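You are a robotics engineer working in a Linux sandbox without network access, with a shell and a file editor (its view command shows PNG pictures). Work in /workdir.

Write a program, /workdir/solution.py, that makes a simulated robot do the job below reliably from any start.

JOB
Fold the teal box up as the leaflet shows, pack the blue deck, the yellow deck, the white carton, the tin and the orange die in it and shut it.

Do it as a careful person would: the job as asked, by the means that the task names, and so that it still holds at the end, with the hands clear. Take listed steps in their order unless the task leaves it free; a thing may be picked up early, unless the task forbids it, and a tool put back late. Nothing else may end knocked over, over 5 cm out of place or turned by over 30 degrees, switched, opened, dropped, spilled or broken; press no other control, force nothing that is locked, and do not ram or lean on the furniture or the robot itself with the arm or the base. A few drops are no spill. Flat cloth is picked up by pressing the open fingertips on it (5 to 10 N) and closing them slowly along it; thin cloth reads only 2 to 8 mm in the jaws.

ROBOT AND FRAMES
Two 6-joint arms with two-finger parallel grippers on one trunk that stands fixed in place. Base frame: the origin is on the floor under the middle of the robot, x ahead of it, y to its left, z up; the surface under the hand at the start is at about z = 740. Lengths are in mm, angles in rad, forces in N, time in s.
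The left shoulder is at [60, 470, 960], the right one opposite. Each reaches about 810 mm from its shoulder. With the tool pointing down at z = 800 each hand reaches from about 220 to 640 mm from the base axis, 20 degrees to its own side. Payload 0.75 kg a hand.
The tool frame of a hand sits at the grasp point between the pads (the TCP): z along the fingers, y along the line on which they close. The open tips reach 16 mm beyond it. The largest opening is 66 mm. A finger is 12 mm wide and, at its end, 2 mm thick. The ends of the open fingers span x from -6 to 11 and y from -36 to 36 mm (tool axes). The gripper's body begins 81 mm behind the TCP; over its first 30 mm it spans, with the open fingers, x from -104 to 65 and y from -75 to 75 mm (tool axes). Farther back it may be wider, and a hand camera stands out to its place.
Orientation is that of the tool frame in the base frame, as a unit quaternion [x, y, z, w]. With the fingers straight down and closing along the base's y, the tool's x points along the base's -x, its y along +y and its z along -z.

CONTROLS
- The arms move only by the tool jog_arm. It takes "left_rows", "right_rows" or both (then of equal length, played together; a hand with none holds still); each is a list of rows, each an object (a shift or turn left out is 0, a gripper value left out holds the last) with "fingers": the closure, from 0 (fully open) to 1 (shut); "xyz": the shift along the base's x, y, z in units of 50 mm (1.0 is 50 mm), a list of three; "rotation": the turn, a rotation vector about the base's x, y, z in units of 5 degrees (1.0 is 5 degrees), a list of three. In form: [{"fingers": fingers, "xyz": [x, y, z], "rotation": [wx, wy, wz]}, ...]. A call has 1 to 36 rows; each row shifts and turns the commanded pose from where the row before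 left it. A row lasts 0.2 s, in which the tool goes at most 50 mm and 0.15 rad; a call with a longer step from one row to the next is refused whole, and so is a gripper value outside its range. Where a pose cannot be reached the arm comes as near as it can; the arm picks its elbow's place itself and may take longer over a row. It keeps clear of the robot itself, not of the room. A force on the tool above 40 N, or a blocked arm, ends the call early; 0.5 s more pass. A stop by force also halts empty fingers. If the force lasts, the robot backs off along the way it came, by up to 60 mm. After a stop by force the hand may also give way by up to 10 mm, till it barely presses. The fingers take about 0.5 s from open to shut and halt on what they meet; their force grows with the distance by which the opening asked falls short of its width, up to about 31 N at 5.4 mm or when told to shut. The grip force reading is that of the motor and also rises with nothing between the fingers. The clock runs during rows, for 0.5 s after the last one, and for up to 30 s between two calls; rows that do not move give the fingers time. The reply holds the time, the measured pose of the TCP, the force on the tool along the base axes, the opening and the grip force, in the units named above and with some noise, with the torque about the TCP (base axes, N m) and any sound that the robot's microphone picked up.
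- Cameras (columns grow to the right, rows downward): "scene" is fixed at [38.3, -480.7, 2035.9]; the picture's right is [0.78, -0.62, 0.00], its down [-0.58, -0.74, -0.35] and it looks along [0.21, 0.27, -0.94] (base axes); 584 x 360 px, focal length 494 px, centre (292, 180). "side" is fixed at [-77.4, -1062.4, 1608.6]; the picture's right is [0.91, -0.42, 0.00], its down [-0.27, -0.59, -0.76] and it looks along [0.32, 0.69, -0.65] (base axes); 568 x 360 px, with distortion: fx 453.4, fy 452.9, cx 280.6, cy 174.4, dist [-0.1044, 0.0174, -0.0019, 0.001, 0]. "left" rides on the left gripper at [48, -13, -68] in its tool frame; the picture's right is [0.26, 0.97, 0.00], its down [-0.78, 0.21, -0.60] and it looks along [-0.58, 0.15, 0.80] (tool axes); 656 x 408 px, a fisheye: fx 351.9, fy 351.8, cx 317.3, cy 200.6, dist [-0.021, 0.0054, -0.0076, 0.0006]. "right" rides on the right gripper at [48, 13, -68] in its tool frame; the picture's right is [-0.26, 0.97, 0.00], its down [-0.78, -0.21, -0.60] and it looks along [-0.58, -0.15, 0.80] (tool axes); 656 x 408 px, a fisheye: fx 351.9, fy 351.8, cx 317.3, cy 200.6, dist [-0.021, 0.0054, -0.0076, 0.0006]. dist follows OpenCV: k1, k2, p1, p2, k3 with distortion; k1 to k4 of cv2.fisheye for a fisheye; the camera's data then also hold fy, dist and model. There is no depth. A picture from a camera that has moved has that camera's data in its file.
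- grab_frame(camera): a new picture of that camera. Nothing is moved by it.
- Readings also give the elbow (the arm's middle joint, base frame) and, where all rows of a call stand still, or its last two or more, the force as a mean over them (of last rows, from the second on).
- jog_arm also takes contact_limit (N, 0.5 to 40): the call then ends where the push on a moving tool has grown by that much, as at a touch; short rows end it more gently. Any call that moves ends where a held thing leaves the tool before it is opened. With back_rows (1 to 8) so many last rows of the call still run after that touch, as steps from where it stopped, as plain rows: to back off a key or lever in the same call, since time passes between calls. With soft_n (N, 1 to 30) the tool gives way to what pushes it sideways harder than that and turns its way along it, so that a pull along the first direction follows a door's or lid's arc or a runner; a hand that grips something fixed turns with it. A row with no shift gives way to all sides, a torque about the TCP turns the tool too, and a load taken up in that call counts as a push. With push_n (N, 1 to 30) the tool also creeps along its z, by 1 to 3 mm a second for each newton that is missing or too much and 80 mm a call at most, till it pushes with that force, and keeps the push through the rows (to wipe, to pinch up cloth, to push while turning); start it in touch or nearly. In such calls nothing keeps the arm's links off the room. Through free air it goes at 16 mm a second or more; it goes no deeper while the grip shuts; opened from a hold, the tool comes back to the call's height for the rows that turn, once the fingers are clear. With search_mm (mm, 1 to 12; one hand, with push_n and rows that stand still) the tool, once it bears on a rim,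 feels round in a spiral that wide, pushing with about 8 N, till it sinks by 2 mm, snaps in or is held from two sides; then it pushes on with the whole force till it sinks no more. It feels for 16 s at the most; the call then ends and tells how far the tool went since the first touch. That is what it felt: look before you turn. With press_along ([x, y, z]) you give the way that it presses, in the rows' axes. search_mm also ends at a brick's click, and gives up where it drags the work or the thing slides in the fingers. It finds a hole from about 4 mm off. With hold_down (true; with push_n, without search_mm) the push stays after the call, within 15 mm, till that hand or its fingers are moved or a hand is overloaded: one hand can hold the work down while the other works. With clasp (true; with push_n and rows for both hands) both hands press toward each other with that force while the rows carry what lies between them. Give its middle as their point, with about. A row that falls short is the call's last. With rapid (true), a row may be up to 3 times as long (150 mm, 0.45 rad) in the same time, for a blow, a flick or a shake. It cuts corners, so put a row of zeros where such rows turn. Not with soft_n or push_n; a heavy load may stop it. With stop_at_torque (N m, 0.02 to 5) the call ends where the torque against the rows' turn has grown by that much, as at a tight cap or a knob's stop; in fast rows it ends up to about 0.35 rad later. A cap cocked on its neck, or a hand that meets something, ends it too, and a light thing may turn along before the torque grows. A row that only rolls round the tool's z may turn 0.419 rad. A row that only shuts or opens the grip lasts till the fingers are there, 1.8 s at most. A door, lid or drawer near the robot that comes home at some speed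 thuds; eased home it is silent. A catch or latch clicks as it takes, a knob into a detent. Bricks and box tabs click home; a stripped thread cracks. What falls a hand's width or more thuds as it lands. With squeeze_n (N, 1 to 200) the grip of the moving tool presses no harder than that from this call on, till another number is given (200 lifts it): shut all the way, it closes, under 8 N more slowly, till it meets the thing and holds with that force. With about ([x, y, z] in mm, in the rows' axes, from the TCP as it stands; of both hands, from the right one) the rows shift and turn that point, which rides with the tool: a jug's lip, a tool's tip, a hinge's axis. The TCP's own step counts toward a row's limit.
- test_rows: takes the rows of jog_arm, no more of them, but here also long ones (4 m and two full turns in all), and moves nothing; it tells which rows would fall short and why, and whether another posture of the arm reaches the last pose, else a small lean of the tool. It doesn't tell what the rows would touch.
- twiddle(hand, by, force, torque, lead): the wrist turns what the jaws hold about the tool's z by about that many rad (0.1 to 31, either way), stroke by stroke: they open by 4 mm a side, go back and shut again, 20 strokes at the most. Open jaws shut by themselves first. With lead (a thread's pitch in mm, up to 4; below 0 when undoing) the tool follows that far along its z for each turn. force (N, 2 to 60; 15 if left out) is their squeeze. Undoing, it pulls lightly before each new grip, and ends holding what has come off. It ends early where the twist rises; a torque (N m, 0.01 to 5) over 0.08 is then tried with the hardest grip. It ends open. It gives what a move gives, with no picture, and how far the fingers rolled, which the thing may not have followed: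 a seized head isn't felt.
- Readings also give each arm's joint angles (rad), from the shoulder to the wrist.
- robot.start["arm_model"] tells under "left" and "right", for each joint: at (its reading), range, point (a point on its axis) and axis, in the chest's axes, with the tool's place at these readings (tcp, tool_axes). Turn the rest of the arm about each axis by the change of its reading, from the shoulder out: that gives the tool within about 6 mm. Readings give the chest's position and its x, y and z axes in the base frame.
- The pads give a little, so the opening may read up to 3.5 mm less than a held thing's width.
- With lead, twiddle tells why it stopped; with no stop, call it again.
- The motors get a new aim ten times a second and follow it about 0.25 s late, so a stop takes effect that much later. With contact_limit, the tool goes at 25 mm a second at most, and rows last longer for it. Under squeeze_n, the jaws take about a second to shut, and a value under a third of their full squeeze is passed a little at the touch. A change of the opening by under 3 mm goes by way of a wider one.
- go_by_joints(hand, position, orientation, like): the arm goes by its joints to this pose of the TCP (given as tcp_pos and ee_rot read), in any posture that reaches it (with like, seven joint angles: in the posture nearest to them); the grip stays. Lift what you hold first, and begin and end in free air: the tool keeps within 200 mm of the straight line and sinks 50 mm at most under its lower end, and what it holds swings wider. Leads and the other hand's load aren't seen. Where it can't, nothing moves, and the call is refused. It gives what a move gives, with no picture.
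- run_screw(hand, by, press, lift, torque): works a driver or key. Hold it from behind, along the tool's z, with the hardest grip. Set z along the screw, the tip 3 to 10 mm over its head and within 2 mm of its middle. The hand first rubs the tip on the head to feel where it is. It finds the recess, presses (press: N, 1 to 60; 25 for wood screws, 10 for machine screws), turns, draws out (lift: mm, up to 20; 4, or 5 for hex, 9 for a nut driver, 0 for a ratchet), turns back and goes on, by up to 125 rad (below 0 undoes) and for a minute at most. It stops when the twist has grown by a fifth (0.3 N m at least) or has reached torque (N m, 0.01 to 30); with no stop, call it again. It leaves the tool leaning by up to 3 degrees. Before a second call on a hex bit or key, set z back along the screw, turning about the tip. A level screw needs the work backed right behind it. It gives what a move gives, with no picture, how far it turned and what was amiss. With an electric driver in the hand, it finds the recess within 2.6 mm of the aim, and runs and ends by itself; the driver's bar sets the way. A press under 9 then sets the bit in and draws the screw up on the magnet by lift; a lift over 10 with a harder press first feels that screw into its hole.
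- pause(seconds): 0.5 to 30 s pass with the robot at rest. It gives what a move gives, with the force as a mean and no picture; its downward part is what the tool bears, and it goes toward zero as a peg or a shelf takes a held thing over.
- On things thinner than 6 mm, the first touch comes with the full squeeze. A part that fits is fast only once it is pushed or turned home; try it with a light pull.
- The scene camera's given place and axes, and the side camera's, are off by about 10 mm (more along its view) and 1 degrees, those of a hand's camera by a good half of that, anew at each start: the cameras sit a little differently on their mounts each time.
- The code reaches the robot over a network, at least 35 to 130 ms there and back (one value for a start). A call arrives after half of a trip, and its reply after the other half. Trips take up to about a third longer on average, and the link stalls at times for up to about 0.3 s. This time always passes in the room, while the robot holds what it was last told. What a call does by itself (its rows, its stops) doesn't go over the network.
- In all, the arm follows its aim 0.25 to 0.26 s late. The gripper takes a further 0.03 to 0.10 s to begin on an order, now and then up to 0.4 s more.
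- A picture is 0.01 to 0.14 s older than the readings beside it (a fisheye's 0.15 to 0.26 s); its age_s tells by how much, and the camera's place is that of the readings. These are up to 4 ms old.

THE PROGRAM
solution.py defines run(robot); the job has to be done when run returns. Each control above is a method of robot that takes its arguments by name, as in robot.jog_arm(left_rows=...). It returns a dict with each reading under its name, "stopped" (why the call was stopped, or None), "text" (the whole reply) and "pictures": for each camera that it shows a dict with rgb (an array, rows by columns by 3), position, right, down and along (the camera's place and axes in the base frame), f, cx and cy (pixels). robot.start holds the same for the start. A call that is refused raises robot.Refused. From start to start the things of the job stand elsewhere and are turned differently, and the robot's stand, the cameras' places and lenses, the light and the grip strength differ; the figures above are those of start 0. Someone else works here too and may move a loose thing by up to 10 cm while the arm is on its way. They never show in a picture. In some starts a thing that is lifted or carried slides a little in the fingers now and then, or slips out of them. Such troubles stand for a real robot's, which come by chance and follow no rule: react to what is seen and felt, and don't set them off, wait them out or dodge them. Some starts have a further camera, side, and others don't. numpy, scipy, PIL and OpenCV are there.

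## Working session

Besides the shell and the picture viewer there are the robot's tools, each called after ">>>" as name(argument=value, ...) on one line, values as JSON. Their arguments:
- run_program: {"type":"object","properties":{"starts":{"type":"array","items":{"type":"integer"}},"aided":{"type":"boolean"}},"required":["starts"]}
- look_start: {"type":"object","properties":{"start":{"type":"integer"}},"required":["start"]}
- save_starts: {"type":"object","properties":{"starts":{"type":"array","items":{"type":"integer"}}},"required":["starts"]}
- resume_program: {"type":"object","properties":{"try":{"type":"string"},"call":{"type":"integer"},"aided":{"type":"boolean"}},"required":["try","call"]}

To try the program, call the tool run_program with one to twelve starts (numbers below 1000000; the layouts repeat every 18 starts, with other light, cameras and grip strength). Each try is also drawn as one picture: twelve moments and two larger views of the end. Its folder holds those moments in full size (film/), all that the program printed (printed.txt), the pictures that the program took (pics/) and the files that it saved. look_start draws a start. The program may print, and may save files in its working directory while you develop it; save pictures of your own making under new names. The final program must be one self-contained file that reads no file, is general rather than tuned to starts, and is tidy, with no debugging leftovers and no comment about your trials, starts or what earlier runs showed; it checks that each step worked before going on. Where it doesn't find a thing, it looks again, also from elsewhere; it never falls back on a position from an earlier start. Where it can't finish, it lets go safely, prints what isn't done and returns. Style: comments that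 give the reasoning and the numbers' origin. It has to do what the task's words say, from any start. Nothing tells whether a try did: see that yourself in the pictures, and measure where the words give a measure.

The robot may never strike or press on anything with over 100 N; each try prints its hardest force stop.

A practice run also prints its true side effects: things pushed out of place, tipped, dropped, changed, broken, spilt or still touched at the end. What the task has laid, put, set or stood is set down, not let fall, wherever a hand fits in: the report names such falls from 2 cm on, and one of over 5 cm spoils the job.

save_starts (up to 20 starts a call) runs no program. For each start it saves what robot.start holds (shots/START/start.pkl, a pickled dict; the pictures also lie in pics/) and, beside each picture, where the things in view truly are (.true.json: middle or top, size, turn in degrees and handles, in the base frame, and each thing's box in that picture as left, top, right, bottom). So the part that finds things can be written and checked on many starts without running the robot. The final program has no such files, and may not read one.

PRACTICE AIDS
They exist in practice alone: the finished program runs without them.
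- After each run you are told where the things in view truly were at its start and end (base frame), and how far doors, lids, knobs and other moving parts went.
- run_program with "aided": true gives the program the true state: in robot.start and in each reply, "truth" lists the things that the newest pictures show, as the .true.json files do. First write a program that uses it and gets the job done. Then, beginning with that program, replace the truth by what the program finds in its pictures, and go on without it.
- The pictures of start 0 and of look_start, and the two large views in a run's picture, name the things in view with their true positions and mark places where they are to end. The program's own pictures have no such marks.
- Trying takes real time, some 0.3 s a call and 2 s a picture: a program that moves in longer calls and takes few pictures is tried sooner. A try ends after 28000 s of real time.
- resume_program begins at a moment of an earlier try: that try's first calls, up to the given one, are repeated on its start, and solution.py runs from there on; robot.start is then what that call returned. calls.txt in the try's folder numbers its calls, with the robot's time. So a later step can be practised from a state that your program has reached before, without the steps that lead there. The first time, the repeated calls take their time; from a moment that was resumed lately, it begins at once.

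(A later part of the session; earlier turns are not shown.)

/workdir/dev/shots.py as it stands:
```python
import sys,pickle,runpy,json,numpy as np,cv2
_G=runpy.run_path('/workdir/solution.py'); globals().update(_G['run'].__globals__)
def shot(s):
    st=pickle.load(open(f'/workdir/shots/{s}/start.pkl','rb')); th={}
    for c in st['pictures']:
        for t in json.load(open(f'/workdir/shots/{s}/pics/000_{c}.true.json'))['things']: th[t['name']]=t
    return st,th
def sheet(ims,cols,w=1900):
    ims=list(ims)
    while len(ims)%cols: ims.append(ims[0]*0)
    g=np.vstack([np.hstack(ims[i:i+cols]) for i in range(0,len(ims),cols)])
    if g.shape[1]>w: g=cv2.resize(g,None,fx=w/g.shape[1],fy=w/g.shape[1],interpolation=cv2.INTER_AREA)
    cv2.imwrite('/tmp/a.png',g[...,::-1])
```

```bash
cd /workdir; cat src/e_see.py; cat dev/data.py dev/vt.py
```

```text
# ---------------------------------------------------------------- seeing

# Two hulls round a finger, from its tip: tool x, distance from the pad, tool z.
FINGER = ([(6.5, -1, 1.5), (-6.5, -1, 1.5), (6.5, 3, 1.5), (-22, 0, -75), (14, 21, -40), (20, 0, -80), (-22, 20, -75)],
          [(x, *yz) for x in (-22, 20) for yz in ((12, -48), (31, -46), (43, -57), (50, -100), (3, -100))])


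def disc(radius):
    return cv2.getStructuringElement(cv2.MORPH_ELLIPSE, (2 * radius + 1,) * 2)


def opened(mask, radius):
    return cv2.morphologyEx(mask.astype(np.uint8), cv2.MORPH_OPEN, disc(radius)) > 0


def grown(mask, radius):
    return cv2.dilate(mask.astype(np.uint8), disc(radius)) > 0


class Sight:
    """A picture's colours. Ratios of the channels are the same in light and shadow: green is
    log(G / R), blue is log(B / G). A colour cast shifts them by about 0.1."""

    def __init__(self, view):
        self.view = view
        smooth = cv2.GaussianBlur(view.rgb.astype(np.float32), (0, 0), 0.8)
        self.light = smooth.max(2)
        self.green, self.blue = np.moveaxis(np.diff(np.log(smooth + 8), axis=2), 2, 0)
        too_blue, too_yellow = self.blue - 0.45 * np.maximum(self.green, 0.3) - 0.08, -0.17 - self.blue
        self.tealness = self.green - 2 * np.maximum(np.maximum(too_blue, too_yellow), 0)
        robot = np.zeros(self.light.shape, np.uint8)
        for side in (-1, 1) if view.tips is not None else ():
            for hull in FINGER:
                corners = (np.array(hull) + [0, view.opening / 2, 0]) * [1, side, 1] @ view.tool.T + view.tips
                points = np.linspace(corners[:, None], corners[None], 8).reshape(-1, 3)
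                cv2.fillConvexPoly(robot, cv2.convexHull(view.project(points).astype(np.int32)), 1)
        arms = np.zeros_like(robot)
        for centre, radius in view.balls:
            d = centre - view.pos
            if unit(d) @ view.R[2] > 0.2:
                cv2.circle(arms, view.project(centre)[0].astype(int).tolist(), int(1.15 * view.f[0] * radius / np.linalg.norm(d)), 1, -1)
        # The arms are grey: what is coloured shows between their parts.
        grey = (np.abs(self.green) < 0.3) & (np.abs(self.blue - 0.08) < 0.25)
        self.hidden = (robot > 0) | (arms > 0) & grown(opened(grey, 1), 3)
        self.teal = (self.tealness > 0.33) & ~self.hidden

    def at(self, mask, uv, outside=False):
        u, v = np.round(np.moveaxis(uv, -1, 0)).astype(int)
        inside = (u > 1) & (v > 1) & (u < mask.shape[1] - 2) & (v < mask.shape[0] - 2)
        return np.where(inside, mask[v * inside, u * inside], outside)

    def edges(self, level, strength):
        """Where the level drops most steeply, and in which direction."""
        du, dv = (cv2.Sobel(cv2.GaussianBlur(level, (0, 0), 0.7), cv2.CV_32F, *d) / 8 for d in ((1, 0), (0, 1)))
        ridge = cv2.Canny(*((d * 100 / strength).astype(np.int16) for d in (du, dv)), 60, 100, L2gradient=True)
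        v, u = np.nonzero((ridge > 0) & ~self.hidden)
        slope = np.hypot(du, dv)
        normals = -np.column_stack([du[v, u], dv[v, u]]) / slope[v, u, None]
        uv, steps = np.column_stack([u, v]), vec(-1, 0, 1)
        at = peak(np.nan_to_num(sample(slope, uv[:, None] + normals[:, None] * steps[:, None])), steps)[0]
        return uv + normals * at[:, None], normals


class Outline:
    """Points along the panels' edges, and the means to tell which of them a camera sees."""

    def __init__(self):
        self.names = list(PANELS)
        shapes = [np.array(p[3], float) for p in PANELS.values()]
        self.sides, rows = [], []
        for k, shape in enumerate(shapes):
            d = np.roll(shape, -1, 0) - shape
            normals = np.column_stack([-d[:, 1], d[:, 0]]) / np.linalg.norm(d, axis=1)[:, None]
            self.sides.append((normals.T, (normals * shape).sum(1)))
            for corner, side, n in zip(shape, d, normals):
                count = max(round(np.linalg.norm(side) / 5), 1)
                for p in corner + side * (np.arange(count)[:, None] + 0.5) / count:
                    crease = any(j != k and cv2.pointPolygonTest(other.astype(np.float32), tuple(p + 0.3 * n), False) > 0
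                                 and (PANELS[self.names[j]][0] == self.names[k] or PANELS[self.names[k]][0] == self.names[j])
                                 for j, other in enumerate(shapes))
                    tab = 4.3 * (abs(p[1] - 171) < 0.1 and 37 < abs(p[0]) < 69)
                    rows.append([k, p[0], p[1] + tab, 0, *n, 0, 0, 0, CARD / 2, not crease, np.linalg.norm(side) / count])
        for s in (1, -1):
            # A slot in the floor shows as a strip that is not teal, just as a cut edge does.
            rows += [[0, s * x, 76, CARD / 2, 0, 1, 0, 0, 2.2, 0, 2, 5] for x in range(38, 69, 5)]
            rows.append([0, s * 53.2, 76, CARD / 2, 1, 0, 0, 18.2, 0, 0, 2, 4])
        rows = np.array(rows)
        self.owner, self.points, self.normals = rows[:, 0].astype(int), rows[:, 1:4], rows[:, 4:7]
        self.widths, self.cut, self.slot, self.length = rows[:, 7:10], rows[:, 10] > 0, rows[:, 10] > 1, rows[:, 11]
        self.moves = np.eye(len(shapes), dtype=bool)     # [panel, crease that carries it]
        for k, name in enumerate(self.names[1:], 1):
            self.moves[k] |= self.moves[self.names.index(PANELS[name][0])]

    def depth(self, frames, eye, points):
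        """How far beyond each point the ray from the eye first meets card (below 0: before it)."""
        nearest = np.full(len(points), np.inf)
        for (R, t), (normals, offsets) in zip(frames, self.sides):
            start, d = (eye - t) @ R, (points - eye) @ R
            s = -start[2] / (d[:, 2] + 1e-12)
            hit = (s > 0) & np.all((start[:2] + s[:, None] * d[:, :2]) @ normals < offsets, axis=1)
            nearest = np.where(hit, np.minimum(nearest, s), nearest)
        return (nearest - 1) * np.linalg.norm(points - eye, axis=1)

    def borders(self, frames, eye):
        """Where teal is to end as seen from the eye: at the box's silhouette, and on both sides of
        the brown cut edges. Gives the places, the way out of the teal, the panels and lengths."""
        R, t = (np.array(a)[self.owner] for a in zip(*frames))
        p, n, width = (np.einsum("nij,nj->ni", R, a) for a in (self.points, self.normals, self.widths))
        p = p + t
        distance = np.linalg.norm(p - eye, axis=1)
        across = np.cross(np.cross(n, R[:, :, 2]), (p - eye) / distance[:, None])
        slant = np.linalg.norm(across, axis=1)
        across /= slant[:, None] + 1e-9
        half = np.where(self.cut, np.abs((across * width).sum(1)), CARD / 2)[:, None]
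        brown = self.cut & (self.slot | (((eye - p) * n).sum(1) > 0)) & (half[:, 0] > distance / 600)
        free, one, other = self.depth(frames, eye, np.vstack([p, p + (half + 2.5) * across, p - (half + 2.5) * across])).reshape(3, -1)
        parts = []
        for s, this, that in ((1, one, other), (-1, other, one)):
            ok = (free > -4) & (this < np.inf) & (brown | (that == np.inf)) & (slant > 0.2)
            parts.append(((p + s * np.where(brown, 1, -1)[:, None] * half * across)[ok], -s * across[ok],
                          self.owner[ok], (self.length * slant / distance)[ok]))
        return [np.concatenate(a) for a in zip(*parts)]


OUTLINE = Outline()
CREASES = OUTLINE.names[1:]


class BoxFit:
    """Lays the box's model over the teal borders of a picture. The unknowns are x, y and yaw, the
    hand's error in height and lean, and the creases' angles (mm and degrees)."""

    def __init__(self, sight, box, spread):
        self.sight, self.view, self.spread = sight, sight.view, spread
        self.guess = np.r_[box.x, box.y, box.yaw, 0, 0, 0, [box.angle[n] for n in CREASES]]
        self.pivot = box.at(0, 0) if self.view.tips is None else self.view.tips
        uv, normals = sight.edges(np.clip(sight.tealness, -0.1, 0.6), 0.05)
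        ok = sight.at(sight.teal, uv - 2.5 * normals) & (sight.at(sight.tealness, uv + 1.5 * normals) < 0.38)
        self.uv, self.normals = uv[ok], normals[ok]
        self.trees = {}

    @staticmethod
    def box(x):
        return Box(*x[:3]).bent(dict(zip(CREASES, x[6:])))

    def borders(self, x):
        """The model's borders that are in view: their pixels, their normals in the picture, their
        lengths in pixels, their panels, and how far each unknown moves them along the normal."""
        frames, lean = list(self.box(x).frames().values()), exp_rot(np.radians([x[4], x[5], 0]))
        p, out, owner, length = OUTLINE.borders(frames, (self.view.pos - self.pivot) @ lean + self.pivot - x[3] * EZ)
        q = (p + x[3] * EZ - self.pivot) @ lean.T + self.pivot
        uv = self.view.project(q)
        ok = ~self.sight.at(self.sight.hidden, uv, True)
        p, q, uv, out, owner, length = (a[ok] for a in (p, q, uv, out, owner, length))
        lens = np.stack([self.view.project(q + e) - uv for e in lean.T], 2)
        normals = np.einsum("nij,nj->ni", lens, out)
        normals /= np.linalg.norm(normals, axis=1)[:, None] + 1e-9
        pull = np.einsum("ni,nij->nj", normals, lens)
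        J = np.zeros((len(p), len(x)))
        J[:, [0, 1, 3]] = pull
        J[:, 2] = np.radians(np.cross(p - [x[0], x[1], 0], pull)[:, 2])
        J[:, 4:6] = np.radians(np.cross(p - self.pivot, pull)[:, :2])
        for j, name in enumerate(CREASES, 1):
            (R, t), (_, point, axis, _) = frames[j], PANELS[name]
            J[:, 5 + j] = np.radians(np.cross(p - R @ vec(*point, 0) - t, pull) @ (R @ axis)) * OUTLINE.moves[owner, j]
        return uv, normals, length * self.view.f[0], owner, J

    def match(self, uv, normals, reach):
        """How far each border lies beyond the picture's nearest one that faces the same way."""
        if reach not in self.trees:
            self.trees[reach] = cKDTree(np.hstack([self.uv, 1.6 * reach * self.normals]))
        far, k = self.trees[reach].query(np.hstack([uv, 1.6 * reach * normals]))
        return ((uv - self.uv[k]) * normals).sum(1), far < 1.3 * reach

    def settle(self, x, reaches):
        for reach in reaches:
            uv, normals, length, _, J = self.borders(x)
            error, near = self.match(uv, normals, reach)
            # Neighbouring points err alike, so each 40 px of border count as one measurement.
            weight = near * length / 40 / ((0.25 * reach) ** 2 + error ** 2)
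            self.information = J.T @ (J * weight[:, None]) + np.diag(self.spread ** -2.0)
            x = x - np.linalg.solve(self.information, J.T @ (weight * error) + (x - self.guess) / self.spread ** 2)
        return x

    def score(self, x):
        """The picture's borders that the model explains, less the model's that the picture lacks
        (both in pixels), less a fine for unlikely values."""
        uv, normals, length, _, _ = self.borders(x)
        if not len(uv):
            return -np.inf
        error, near = self.match(uv, normals, 5)
        far, k = cKDTree(np.hstack([uv, 20 * normals])).query(np.hstack([self.uv, 20 * self.normals]))
        off = ((self.uv - uv[k]) * normals[k]).sum(1)
        explained = (far < length[k] / 2 + 9) / (1 + (off / 2) ** 4)
        return explained.sum() - 0.5 * length @ (1 - near / (1 + (error / 3) ** 4)) - 6 * np.sum(((x - self.guess) / self.spread) ** 2)

    def solve(self, hints=()):
        self.x, self.share, self.found = self.guess, 0.0, 0.0
        if len(self.uv) < 100:
            return self
        coarse, fine = (40, 28, 20, 14, 10, 7, 5), (14, 10, 7, 5, 5)
        scatter = np.random.default_rng(0).normal(size=(int(min(self.spread[0], 20)), len(self.guess)))
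        starts = [self.guess, *(self.guess + scatter * self.spread * (np.arange(len(self.guess)) < 3))]
        starts += [np.r_[hint, self.guess[3:]] for hint in hints]
        x = max([self.settle(self.guess, fine)] + [self.settle(s, coarse) for s in starts], key=self.score)
        for k in 6 + np.argsort(-self.spread[6:])[:np.sum(self.spread[6:] > 5)]:
            angles = self.guess[k] + np.arange(-2.5 * self.spread[k], 2.5 * self.spread[k] + 1, 9)
            # A wrong angle may have drawn the whole box aside, so each is tried from the guess too.
            tries = [self.settle(np.r_[base[:k], a, base[k + 1:]], (20, *fine))
                     for a in angles if -5 < a < 150 for base in (x, self.guess)]
            x = max([x] + tries, key=self.score)
        self.x = self.settle(x, (5, 4, 3, 3))
        self.doubt = np.sqrt(np.diag(np.linalg.inv(self.information)))
        uv, normals, length, _, _ = self.borders(self.x)
        error, near = self.match(uv, normals, 5)
        self.found = length @ (near & (np.abs(error) < 3))
        self.share = self.found / (length.sum() + 1e-9)
        return self


class Plan:
    """A picture drawn onto a level plane, in square cells."""

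    def __init__(self, sight, low, high, cell, z=TABLE):
        self.sight, self.low, self.cell, self.z = sight, vec(*low), cell, z
        x, y = np.mgrid[low[0]:high[0]:cell, low[1]:high[1]:cell]
        self.uv = sight.view.project(np.column_stack([x.ravel(), y.ravel(), np.full(x.size, z)])).reshape(*x.shape, 2)
        self.known = ~sight.at(sight.hidden, self.uv, True)

    def of(self, image):
        return (self.sight.at(image, self.uv) * self.known).astype(np.float32)

    def stencil(self, shapes, centre, size):
        """The cells that these convex shapes cover as the camera sees them."""
        eye, mask = self.sight.view.pos, np.zeros((2 * size + 1,) * 2, np.uint8)
        for corners in shapes:
            flat = eye + (corners - eye) * ((self.z - eye[2]) / np.minimum(corners[:, 2:] - eye[2], -20))
            cells = (flat[:, :2] - centre) / self.cell + size
            cv2.fillConvexPoly(mask, cv2.convexHull((16 * cells[:, ::-1]).astype(np.int32)), 1, shift=4)
        return mask

    def search(self, evidence, centre, radius, shapes, yaws, band):
        """The place and yaw at which shapes(yaw), drawn about the centre, cover the most evidence
        and have the least in a band round them. Also gives the share of the best that could be."""
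        size, best = int((radius + band) / self.cell), (-np.inf,)
        padded = np.pad(evidence, size)
        for yaw in yaws:
            inside = self.stencil(shapes(yaw), centre, size)
            weights = 1.7 * inside.astype(np.float32) - 0.7 * grown(inside, int(band / self.cell))
            scores = cv2.matchTemplate(padded, weights.astype(np.float32), cv2.TM_CCORR)
            cell = np.unravel_index(scores.argmax(), scores.shape)
            best = max(best, (scores.max(), scores.max() / (weights.clip(0).sum() - weights.clip(None, 0).sum()), *(self.low + self.cell * vec(*cell)), yaw))
        return vec(*best[2:]), best[1]


WORKSPACE = (150, -720), (760, 560)


def search_box(sight, box, yaws, area=WORKSPACE):
    """Where the box with its present folds best covers what is teal."""
    plan = Plan(sight, *area, 4)

    def shapes(yaw):
        frames = Box(box.x, box.y, yaw).bent(box.angle).frames()
        return [np.pad(PANELS[name][3], ((0, 0), (0, 1))) @ R.T + t for name, (R, t) in frames.items()]
    return plan.search(plan.of(2.0 * sight.teal - 1), vec(box.x, box.y), 340, shapes, yaws, 20)


def block(centre, size, yaw, foot):
    """The corners of an upright block."""
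    corners = np.mgrid[-0.5:1, -0.5:1, 0:2].reshape(3, -1).T * size
    return corners @ turn(EZ, yaw).T + vec(*centre, foot)


def maroon(sight):
    return (sight.green < -0.22) & (sight.green > -0.58) & (sight.blue - 0.6 * sight.green > 0.03)


BOARD = vec(300, 200, 9)


def search_board(sight):
    plan, middle = Plan(sight, *WORKSPACE, 4, TABLE + BOARD[2]), vec(400, 150)
    return plan.search(plan.of(1.5 * maroon(sight) - 0.5), middle, 185,
                       lambda yaw: [block(middle, BOARD, yaw, TABLE)], range(0, 180, 2), 20)


def table_edge(sight):
    """The x at which, seen from the robot, the grey floor gives way to the wood."""
    plan = Plan(sight, (150, -480), (360, 300), 4)
    wood = plan.of((sight.blue < -0.14) | sight.teal | maroon(sight)).sum(1) / (plan.known.sum(1) + 1)
    return 150 + 4 * np.argmin(np.cumsum(wood - 0.5))
exec(open('/workdir/dev/shots.py').read())
import glob,os
def load(run):
    """list of (n,view,believed box,truth)"""
    run=sorted(glob.glob('/workdir/runs/'+run+'*'))[-1]
    log,views=pickle.load(open(run+'/log.pkl','rb'))
    fs=[f for f in sorted(glob.glob(run+'/pics/*.png'),key=lambda f:int(os.path.basename(f).split('_')[0])) if '/000_' not in f]
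    ns=[n for n,name,k,r in log if name=='grab_frame']; fs=dict(zip(ns,fs[-len(ns):]))
    ck=sorted(glob.glob(run+'/ck_*.pkl')); arms=pickle.load(open(ck[0],'rb'))[2]['rig'].arms if ck else None
    out=[]
    for n,cam,pos,R,q,op,box,T in views:
        f=fs[n]; assert cam in f,(f,cam)
        pic=json.load(open(f[:-4]+'.json')); pic=pic.get('camera',pic) if isinstance(pic.get('camera'),dict) else pic
        pic['rgb']=cv2.imread(f)[...,::-1].copy(); v=View(cam,pic); v.pos,v.R,v.opening,v.q=pos,R,op,q
        if arms and cam in arms:
            a=arms[cam]; v.tool=R.T@a.camera_axes; v.tips=pos-v.tool@a.camera_at
        if arms:
            r=[l[3] for l in log if l[0]==n][0]
            for h,a in arms.items():
                if h!=cam: a.read(r); v.balls+=a.balls()
        b=Box(*box[:3]); b.angle=dict(box[3]); out.append((n,v,b,T))
    return out
def truth_box(b,T):
    o=Box(b.x,b.y,b.yaw); o.angle=dict(b.angle)
    if 'teal box' in T: t=T['teal box']; o.x,o.y,o.yaw=t['centre'][0],t['centre'][1],wrap(t['yaw']-180)
    for n,u in T.items():
        if n[9:] in TN: o.angle[TN[n[9:]]]=u['now']
    return o
def draw(fit,x,txt=''):
    v=fit.view; im=(255*(v.rgb/255.)**.7).astype(np.uint8).copy(); im[fit.sight.hidden]//=2
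    for u in fit.uv.round().astype(int): im[min(u[1],im.shape[0]-1),min(u[0],im.shape[1]-1)]=(255,255,0)
    for u in fit.borders(x)[0]: cv2.circle(im,tuple(u.round().astype(int).tolist()),1,(255,0,0),-1)
    cv2.putText(im,txt,(4,20),0,.6,(255,255,255),2); return cv2.resize(im,(656,408))
def spread(xy=3,yaw=1.5,rest=2.5,**k):
    return np.r_[xy,xy,yaw,2.5,.5,.5,[k.get(n,rest) for n in CREASES]].astype(float)

def spread2(b,xy,yaw,**k):
    return np.r_[xy,xy,yaw,2.5,.5,.5,[k.get(n,.3 if abs(b.angle[n])<1.5 else 3) for n in CREASES]].astype(float)
exec(open('/workdir/dev/data.py').read())
import time
ims=[]; E=[]
for r in sys.argv[1:]:
  for n,v,b,T in load(r):
    if v.tips[2]<795 or v.opening<25 or 'teal box' not in T or T['teal box']['tilt']>1: continue
    t=truth_box(b,T); big={c:20 for c in CREASES if abs(t.angle[c]-b.angle[c])>3}
    for c in big:
        if abs(t.angle[c]-b.angle[c])>30: b.angle[c]=t.angle[c]+np.clip(b.angle[c]-t.angle[c],-20,20)
    moved=np.hypot(t.x-b.x,t.y-b.y)>8
    t0=time.time(); f=BoxFit(Sight(v),b,spread2(b,20 if moved else 5,10 if moved else 2,**big)).solve()
    d=f.x-np.r_[t.x,t.y,t.yaw,0,0,0,[t.angle[c] for c in CREASES]]
    bad={SH[c]:'%.0f~%.0f'%(e,s) for c,e,s in zip(CREASES,d[6:],f.doubt[6:]) if abs(e)>6 and any(TN.get(k[9:])==c for k in T)}
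    flag=bad or np.abs(d[:2]).max()>6 or abs(d[2])>1.2 or f.share<.6
    E.append(d[:6])
    if flag:
        print(r,n,v.name,'%.1fs'%(time.time()-t0),'share %.2f px %d'%(f.share,f.found),d[:6].round(1),f.doubt[:3].round(1),bad)
        ims.append(draw(f,f.x,f'{r} {n}'))
print(len(E),np.median(np.abs(E),0))
sheet(ims[:12],3)
```

```bash
cd /workdir; sed -n 1,330p src/f_fold.py
```

```text
# ---------------------------------------------------------------- folding

class Section:
    """An upright plane across a crease: u runs outward from it, z up from the table."""

    def __init__(self, box, x, y, outward, camera, lean=0.0):
        self.origin, self.out, self.lean = box.at(x, y), box.R @ unit([*outward, 0]), lean
        self.side = np.sign(np.cross(self.out, -EZ) @ box.R @ [*camera, 0])

    def at(self, u, z):
        return self.origin + u * self.out + z * EZ

    def local(self, p):
        return vec((p - self.origin) @ self.out, p[2] - TABLE)

    def pose(self, u, z, tilt, opening, finger=0, ask=None, push=0, step=5.0, inward=0):
        """The outer fingertip (finger = 1), the inner one (-1) or their middle (0) at (u, z).
        A positive tilt leans the hand inward, which raises the outer finger."""
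        across = cosd(tilt) * self.out + sind(tilt) * EZ
        R = tool(sind(tilt) * self.out - cosd(tilt) * EZ, self.side * across)
        p = self.at(u, z) - finger * across * opening / 2 - R[:, 2] * TIP_HALF * abs(sind(self.lean))
        return Pose(p, R @ turn(EY, -self.lean),
                    opening if ask is None else ask, -push * EZ - inward * self.out, step)

    def holding(self, angle, r, opening=0.0, lift=0.0, step=5.0):
        """The fingers along a panel that stands at this angle, their tips r from the crease."""
        return self.pose(r * cosd(angle), CARD / 2 + r * sind(angle) + lift, angle - 90, opening, step=step)

    def tip(self, arm, finger):
        return self.local(arm.p + finger * self.side * arm.R[:, 1] * arm.opening / 2)

    def tilt(self, arm):
        return np.degrees(np.arcsin(self.side * arm.R[2, 1]))


class Slipped(Exception):
    """A stroke was cut short."""


class Lever:
    """One hand folding a panel: the inner fingertip pins the blank a little inside the crease,
    and the outer finger works on the panel. All forces stay between the two fingers."""

    def __init__(self, rig, hand, cut, width):
        self.rig, self.hand, self.arm, self.cut, self.width = rig, hand, rig.arms[hand], cut, width
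        self.pin = self.behind = self.last = None
        self.level = -2.0

    def pose(self, tilt, span, squeeze=0.0, push=15, step=1.5):
        # Tilted, the finger stands on the far corner of its 2 mm end.
        return self.cut.pose(self.pin - 2 * (1 - cosd(tilt)), CARD + 2 * sind(max(tilt, 0)), tilt, span, -1,
                             ask=span - squeeze, push=push, step=step)

    def move(self, poses, rest=0, **options):
        if self.rig.move(self.hand, poses, begin=self.last, rest=rest, **options):
            raise Slipped
        self.last = poses[-1]

    def span(self, tilt, angle):
        return self.behind * cosd(tilt) + self.width * cosd(angle - tilt)

    def seat(self, margin):
        cut, arm = self.cut, self.arm
        edge, wide = self.width + margin, min(self.width + 26, OPEN)
        self.rig.travel(self.hand, [cut.pose(edge + 1, z, -4.5, wide, 1, step=s) for z, s in ((60, 30), (6, 12))], within=1.5)
        self.move([cut.pose(edge + 1, 0, -4.5, wide, 1, push=20, step=2)], squeeze_n=4.5)
        for tilt in np.arange(-3.4, 0.5, 0.6):
            both = cut.pose(edge, 0, tilt, wide, 1, push=20, step=0.5)
            self.move([cut.pose(edge, 0, -4.5, arm.opening, 1, push=20), cut.pose(edge, 0, -4.5, wide, 1, push=20, step=2),
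                       both, both, cut.pose(edge, 0, tilt, wide - 8, 1, ask=wide - 11, push=20, step=0.8)], rest=2)
            dbg('.')
            if arm.opening > wide - 8.5 and arm.grip > 3 or 'MOCK' in globals():
                self.pin, self.level = edge - arm.opening - 4, tilt + 0.3
                self.move([self.pose(tilt, arm.opening, 7, push=20), self.pose(tilt + 2.5, arm.opening, 7, push=20, step=0.3)], squeeze_n=8)
                self.behind = arm.opening - self.width
                dbg('b%.0f'%self.behind)
                if arm.grip > 2:
                    return
                break
        raise Slipped

    def meet(self, rest):
        """Takes a raised edge: the outer finger shoves the blank along by a little, which
        makes the distance from the edge to the pin exact."""
        cut = self.cut
        reach = self.width * cosd(rest) + CARD / 2 * sind(rest)
        self.behind = min(25.0, OPEN - 2 - reach)
        wide, z = reach + self.behind, np.interp(rest, (6, 15), (1.5, 3))
        self.pin = -self.behind - 1
        self.rig.travel(self.hand, [cut.pose(reach + 7, h, -3, wide, 1, step=s) for h, s in ((75, 30), (z + 2, 12))], within=2)
        self.move([cut.pose(reach - 1, z, -3, wide, 1, step=2), self.pose(-1, wide),
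                   self.pose(-1, wide, 7, push=21)], rest=2, squeeze_n=5)
        dbg('meet%.0f'%(self.arm.opening - wide))
        self.behind += self.arm.opening - wide

    def rock(self, rest, tilts, squeeze):
        """Rocks the hand over with the panel's edge squeezed: the edge sticks to the finger.
        Returns the panel's angle, or None where the edge got away."""
        depth = self.width * sind(rest - self.level) - self.behind * sind(self.level)
        poses = []
        for t in tilts:
            angle = t + np.degrees(np.arcsin(min((self.behind * sind(t) + depth) / self.width, 0.85)))
            self.pin -= 1.5 if t == 2 else 0.3
            poses.append(self.pose(t, self.span(t, angle), 7, push=21 + t / 8, step=2))
        self.move(poses, squeeze_n=squeeze)
        dbg('r%.0f:%.0f/%.0f'%(angle,self.arm.opening - self.span(t, angle),self.arm.grip))
        return angle if self.arm.grip > 1.5 else None

    def bite(self, tilt, rest):
        """Lets the panel spring back, and takes its edge again, farther up the finger."""
        level = self.level + rest / 8
        self.move([self.pose(tilt, self.arm.opening, 3, push=9, step=3), self.pose(tilt, OPEN, push=9, step=2),
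                   self.pose(level, OPEN, step=4), self.pose(level, OPEN),
                   self.pose(level, self.span(level, rest), 7, push=21)], rest=2, squeeze_n=5)
        self.behind += self.arm.opening - self.span(level, rest)

    def release(self, tilt):
        self.move([self.pose(tilt, s) for s in np.linspace(self.arm.opening, 60, 5)[1:]] + [self.pose(5, OPEN, step=5)])

    def prise(self, rest, margin):
        """Gives a panel that lies (nearly) flat a lasting bend, in small strokes."""
        tilt = None
        if rest < 4:
            self.seat(margin)
            rest = 0.0
        else:
            self.meet(rest)
        for _ in range(4):
            if tilt:
                self.bite(tilt, rest)
            tilt = 16 if rest < 4 else 24
            angle = self.rock(rest, (2, *range(8, tilt + 1, 4)), 7)
            rest = max(rest, 0.56 * (angle - 12)) if angle else max(rest, 4)
            if rest > 24:
                break
        self.release(tilt)

    def turn_over(self, rest):
        """Takes a panel that stands at 20 degrees or more past the upright."""
        self.meet(rest)
        self.rock(rest, (2, 8, 12, 16), 7)
        # Tilted, the push on the pin closes the fingers by itself, so the motor has to ease off.
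        self.rock(rest, range(18, 39, 4), 3.5)
        spans = np.linspace(self.arm.opening, 0.75 * self.behind * cosd(38), 10)[1:]
        self.move([self.pose(38, s, 1, push=22) for s in spans], rest=2, squeeze_n=8)
        self.release(38)


def let_go(rig, hand, up=50.0, opening=OPEN):
    arm = rig.arms[hand]
    p, R = arm.p, arm.R
    rig.move(hand, [Pose(p + 2 * EZ, R, step=4), Pose(p + 4 * EZ, R, opening, step=0.7), Pose(p + up * EZ, R, step=15)])


def first(arm, ways):
    """The first of these (choice, poses) that the arm can follow."""
    ways = list(ways)
    for margin in (0.08, 0.02):
        for choice, poses in ways:
            if arm.reaches(poses, margin):
                return choice
    raise Failed(f"the {arm.name} hand can't reach its work")


class Grip:
    """A hand's pinch on a standing wall, by which it carries the box or holds it down."""

    def __init__(self, rig, hand, x, y, camera, lean, wall=90.0):
        self.rig, self.hand, self.x, self.y, self.camera, self.lean = rig, hand, x, y, camera, lean
        self.wall = wall

    def cut(self, box):
        if abs(self.x) == SIDE_X:
            return Section(box, self.x, self.y, (self.x, 0), (0, self.camera), self.lean)
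        return Section(box, self.x, self.y, (0, self.y), (self.camera, 0), self.lean)

    def pose(self, box, up=0.0, opening=0.0, push=0.0, step=8.0):
        return self.cut(box).pose(13 * cosd(self.wall), 14 + up, self.wall - 90, opening, push=push, step=step)

    def take(self, box):
        self.rig.travel(self.hand, [self.pose(box, 60, 46, step=30), self.pose(box, 0, 46, step=12)], within=2.5)
        self.rig.move(self.hand, [self.pose(box)], rest=3, squeeze_n=200)

    def carry(self, box, x, y, yaw, up=0.0):
        to = Box(x, y, yaw)
        to.angle = dict(box.angle)
        way = [Box(*((1 - s) * vec(box.x, box.y, box.yaw) + s * vec(x, y, yaw))) for s in (0, 0.33, 0.67, 1)]
        self.rig.move(self.hand, [self.pose(b, 4) for b in way] + [self.pose(to, up)])
        return to


class Thing:
    """One of the things to pack. It is gripped across its size[0]."""

    def __init__(self, name, size, slot, slide, period):
        self.name, self.size, self.slot, self.slide, self.period = name, vec(*size), slot, slide, period
        self.foot, self.yaw = None, 0.0

    def yaws(self):
        return self.yaw + np.arange(0, 360, self.period)


def things():
    return [Thing("blue deck", (53, 73, 19), (36, -36), 14, 180), Thing("yellow deck", (53, 73, 19), (-36, -36), 14, 180),
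            Thing("white carton", (42, 56, 26), (47, 31), 6, 180), Thing("tin", (47, 47, 24), (-45, 29), 8, 30),
            Thing("orange die", (25, 25, 25), (2, 26), 6, 90)]


class Job:
    def __init__(self, rig, box):
        self.rig, self.box, self.left, self.right = rig, box, rig.arms["left"], rig.arms["right"]
        self.things = things()

    def lever_cut(self, s, leans=(0, 12, 20)):
        def ways():
            for lean in leans:
                for y in (-10, -30, 15, -45, 40):
                    for camera in (-1, 1):
                        cut = Section(self.box, s * SIDE_X, y, (s, 0), (0, camera), -camera * lean)
                        yield cut, [cut.pose(54, 70, -4, OPEN, 1), cut.pose(54, -8, -4, OPEN, 1), cut.pose(-34, 0, 38, 30, -1)]
        return first(self.right, ways())

    def side_wall(self, s, goal):
        rig, name, margin = self.rig, f"side{s}", 4
        for _ in range(8):
            rest = self.box.angle[name]
            if rest > 50:
                break
            lever = Lever(rig, "right", self.lever_cut(s), WALL)
            try:
                if rest < 19:
                    lever.prise(rest, margin)
                    margin = min(margin + 2, 8)
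                else:
                    lever.turn_over(rest)
            except Slipped:
                dbg('slipped')
            let_go(rig, "right", 70)
            self.see("right", {name: rest + 30})
        else:
            raise Failed("a side wall would not come up")

        def arc(grip, box, angles, opening=0.0):
            return [grip.cut(box).holding(a, 17, opening, 1) for a in angles]
        box, start = self.box, max(rest, 75)
        grips = [Grip(rig, "right", s * SIDE_X, y, camera, -camera * lean) for lean in (0, 15, 25) for y in (-10, -35) for camera in (-1, 1)]
        grip = first(self.right, ((g, [g.cut(box).holding(start, 75)] + arc(g, box, (start, 90)) + arc(g, Box(*goal), (90, 143))) for g in grips))
        cut = grip.cut(box)
        rig.travel("right", [cut.holding(start, 70, 50, step=30), cut.holding(start, 17, 50, 1, 12)], within=2.5)
        rig.move("right", arc(grip, box, [start]), rest=3, squeeze_n=200)
        box = self.box = grip.carry(box, *goal)
        rig.move("right", arc(grip, box, (100, 115, 130, 143)), rest=22)
        rig.move("right", arc(grip, box, (125, 105, 88)))
        box.angle[name] = 85.0
        let_go(rig, "right", 70, 46)
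        self.survey()

    def side_walls(self):
        y = min(self.board_edge - 215, -175)
        try:
            self.lever_cut(1, [0])
            order = ((1, 402), (-1, 382))
        except Failed:
            order = ((-1, 378), (1, 382))
        for s, x in order:
            self.side_wall(s, (x, y, 0))

    def ear(self, s, end, most=140, r=32, low=17):
        rig, box, name = self.rig, self.box, f"{'front' if end > 0 else 'back'} ear{s}"
        latched = box.angle["inner"] > 80

        def pose(side, angle, up=low, opening=0.0, step=5.0):
            wall = 89 if latched else np.interp(angle, (30, 90), (89, 82))
            return box.bent({name: angle, f"side{s}": wall}).holding(
                name, s * (SIDE_X + up), end * (EAR_Y + r), (-s, 0), side, opening, step)
        now = box.angle[name]
        angles = np.linspace(now, most, 7)
        side = first(self.right, ((k, [pose(k, a) for a in angles]) for k in (1, -1)))
        rig.travel("right", [pose(side, now, 70, 40), pose(side, now, low, 40, 12)], within=2)
        rig.move("right", [pose(side, now)], rest=3, squeeze_n=200)
        rig.move("right", [pose(side, a, step=5 if a < 115 else 0.8) for a in angles], rest=15)
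        self.note("right")
        free = 0.58 * most
        rig.move("right", [pose(side, 110), pose(side, free), *[pose(side, free, opening=30)] * 2, pose(side, free, 70, 30, 15)])
        self.see("right", {name: free})

    def ears(self):
        for s, end in ((1, 1), (1, -1), (-1, -1), (-1, 1)):
            self.ear(s, end)

    def front(self):
        rig, left = self.rig, self.left
        grip = Grip(rig, "right", -SIDE_X, -30, 1, -30)
        grip.take(self.box)
        self.box = grip.carry(self.box, 395, min(self.board_edge - 215, -165), 0)
        cut = Section(self.box, -55, END_Y, (0, 1), (-1, 0))

        def outer(u, z, tilt=-40, opening=OPEN, step=5):
            return cut.pose(u, z, tilt, opening, 1, step=step)
        rig.travel("left", [outer(100, 90, step=30)])
        self.see("left")
        box = self.box
        cut = Section(box, -55, END_Y, (0, 1), (-1, 0))
        rig.move("right", [grip.pose(box, 32)])
        rig.go("left", [outer(100, 70, step=30), outer(100, 18, step=12)], within=2.5)
        rig.move("left", [outer(88, 8), outer(70, 7)])
        grip.wall = 78
        rig.move("right", [grip.pose(box, push=15, step=3)])
        rig.move("left", [outer(70 * cosd(a), 70 * sind(a)) for a in (10, 25, 40, 55, 70)])
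        self.note("left")
        before, box = box, Box(388, min(self.board_edge - 122, -100), 0).bent(box.angle)
        cut = Section(box, -55, END_Y, (0, 1), (-1, 0), 10)
        rig.move("right", [grip.pose(before, push=4)])
        rig.play({"left": left.plan([outer(8, 72, opening=40, step=6)]), "right": self.right.plan([grip.pose(box, push=4, step=6)])})
        grip.wall = 89
        rig.move("right", [grip.pose(box, push=20)])
        self.box = box
        self.see("left")
        cut = Section(self.box, -55, END_Y, (0, 1), (-1, 0), 10)
        rig.move("left", [outer(-3.5 - 30 * sind(a), 47 + 30 * cosd(a), -40 + a / 9, 32, 3) for a in (0, 20, 40, 60, 80, 90)], rest=8)
        self.note("left")
        rig.move("left", [outer(-20, 75, -32, 32), outer(35, 105, -30, 20, 15)])
        self.see("left")
        self.grip = grip

    def roll_over(self):
        rig, left, grip = self.rig, self.left, self.grip
        cut = Section(self.box, -52, END_Y, (0, 1), (-1, 0), 10)
```

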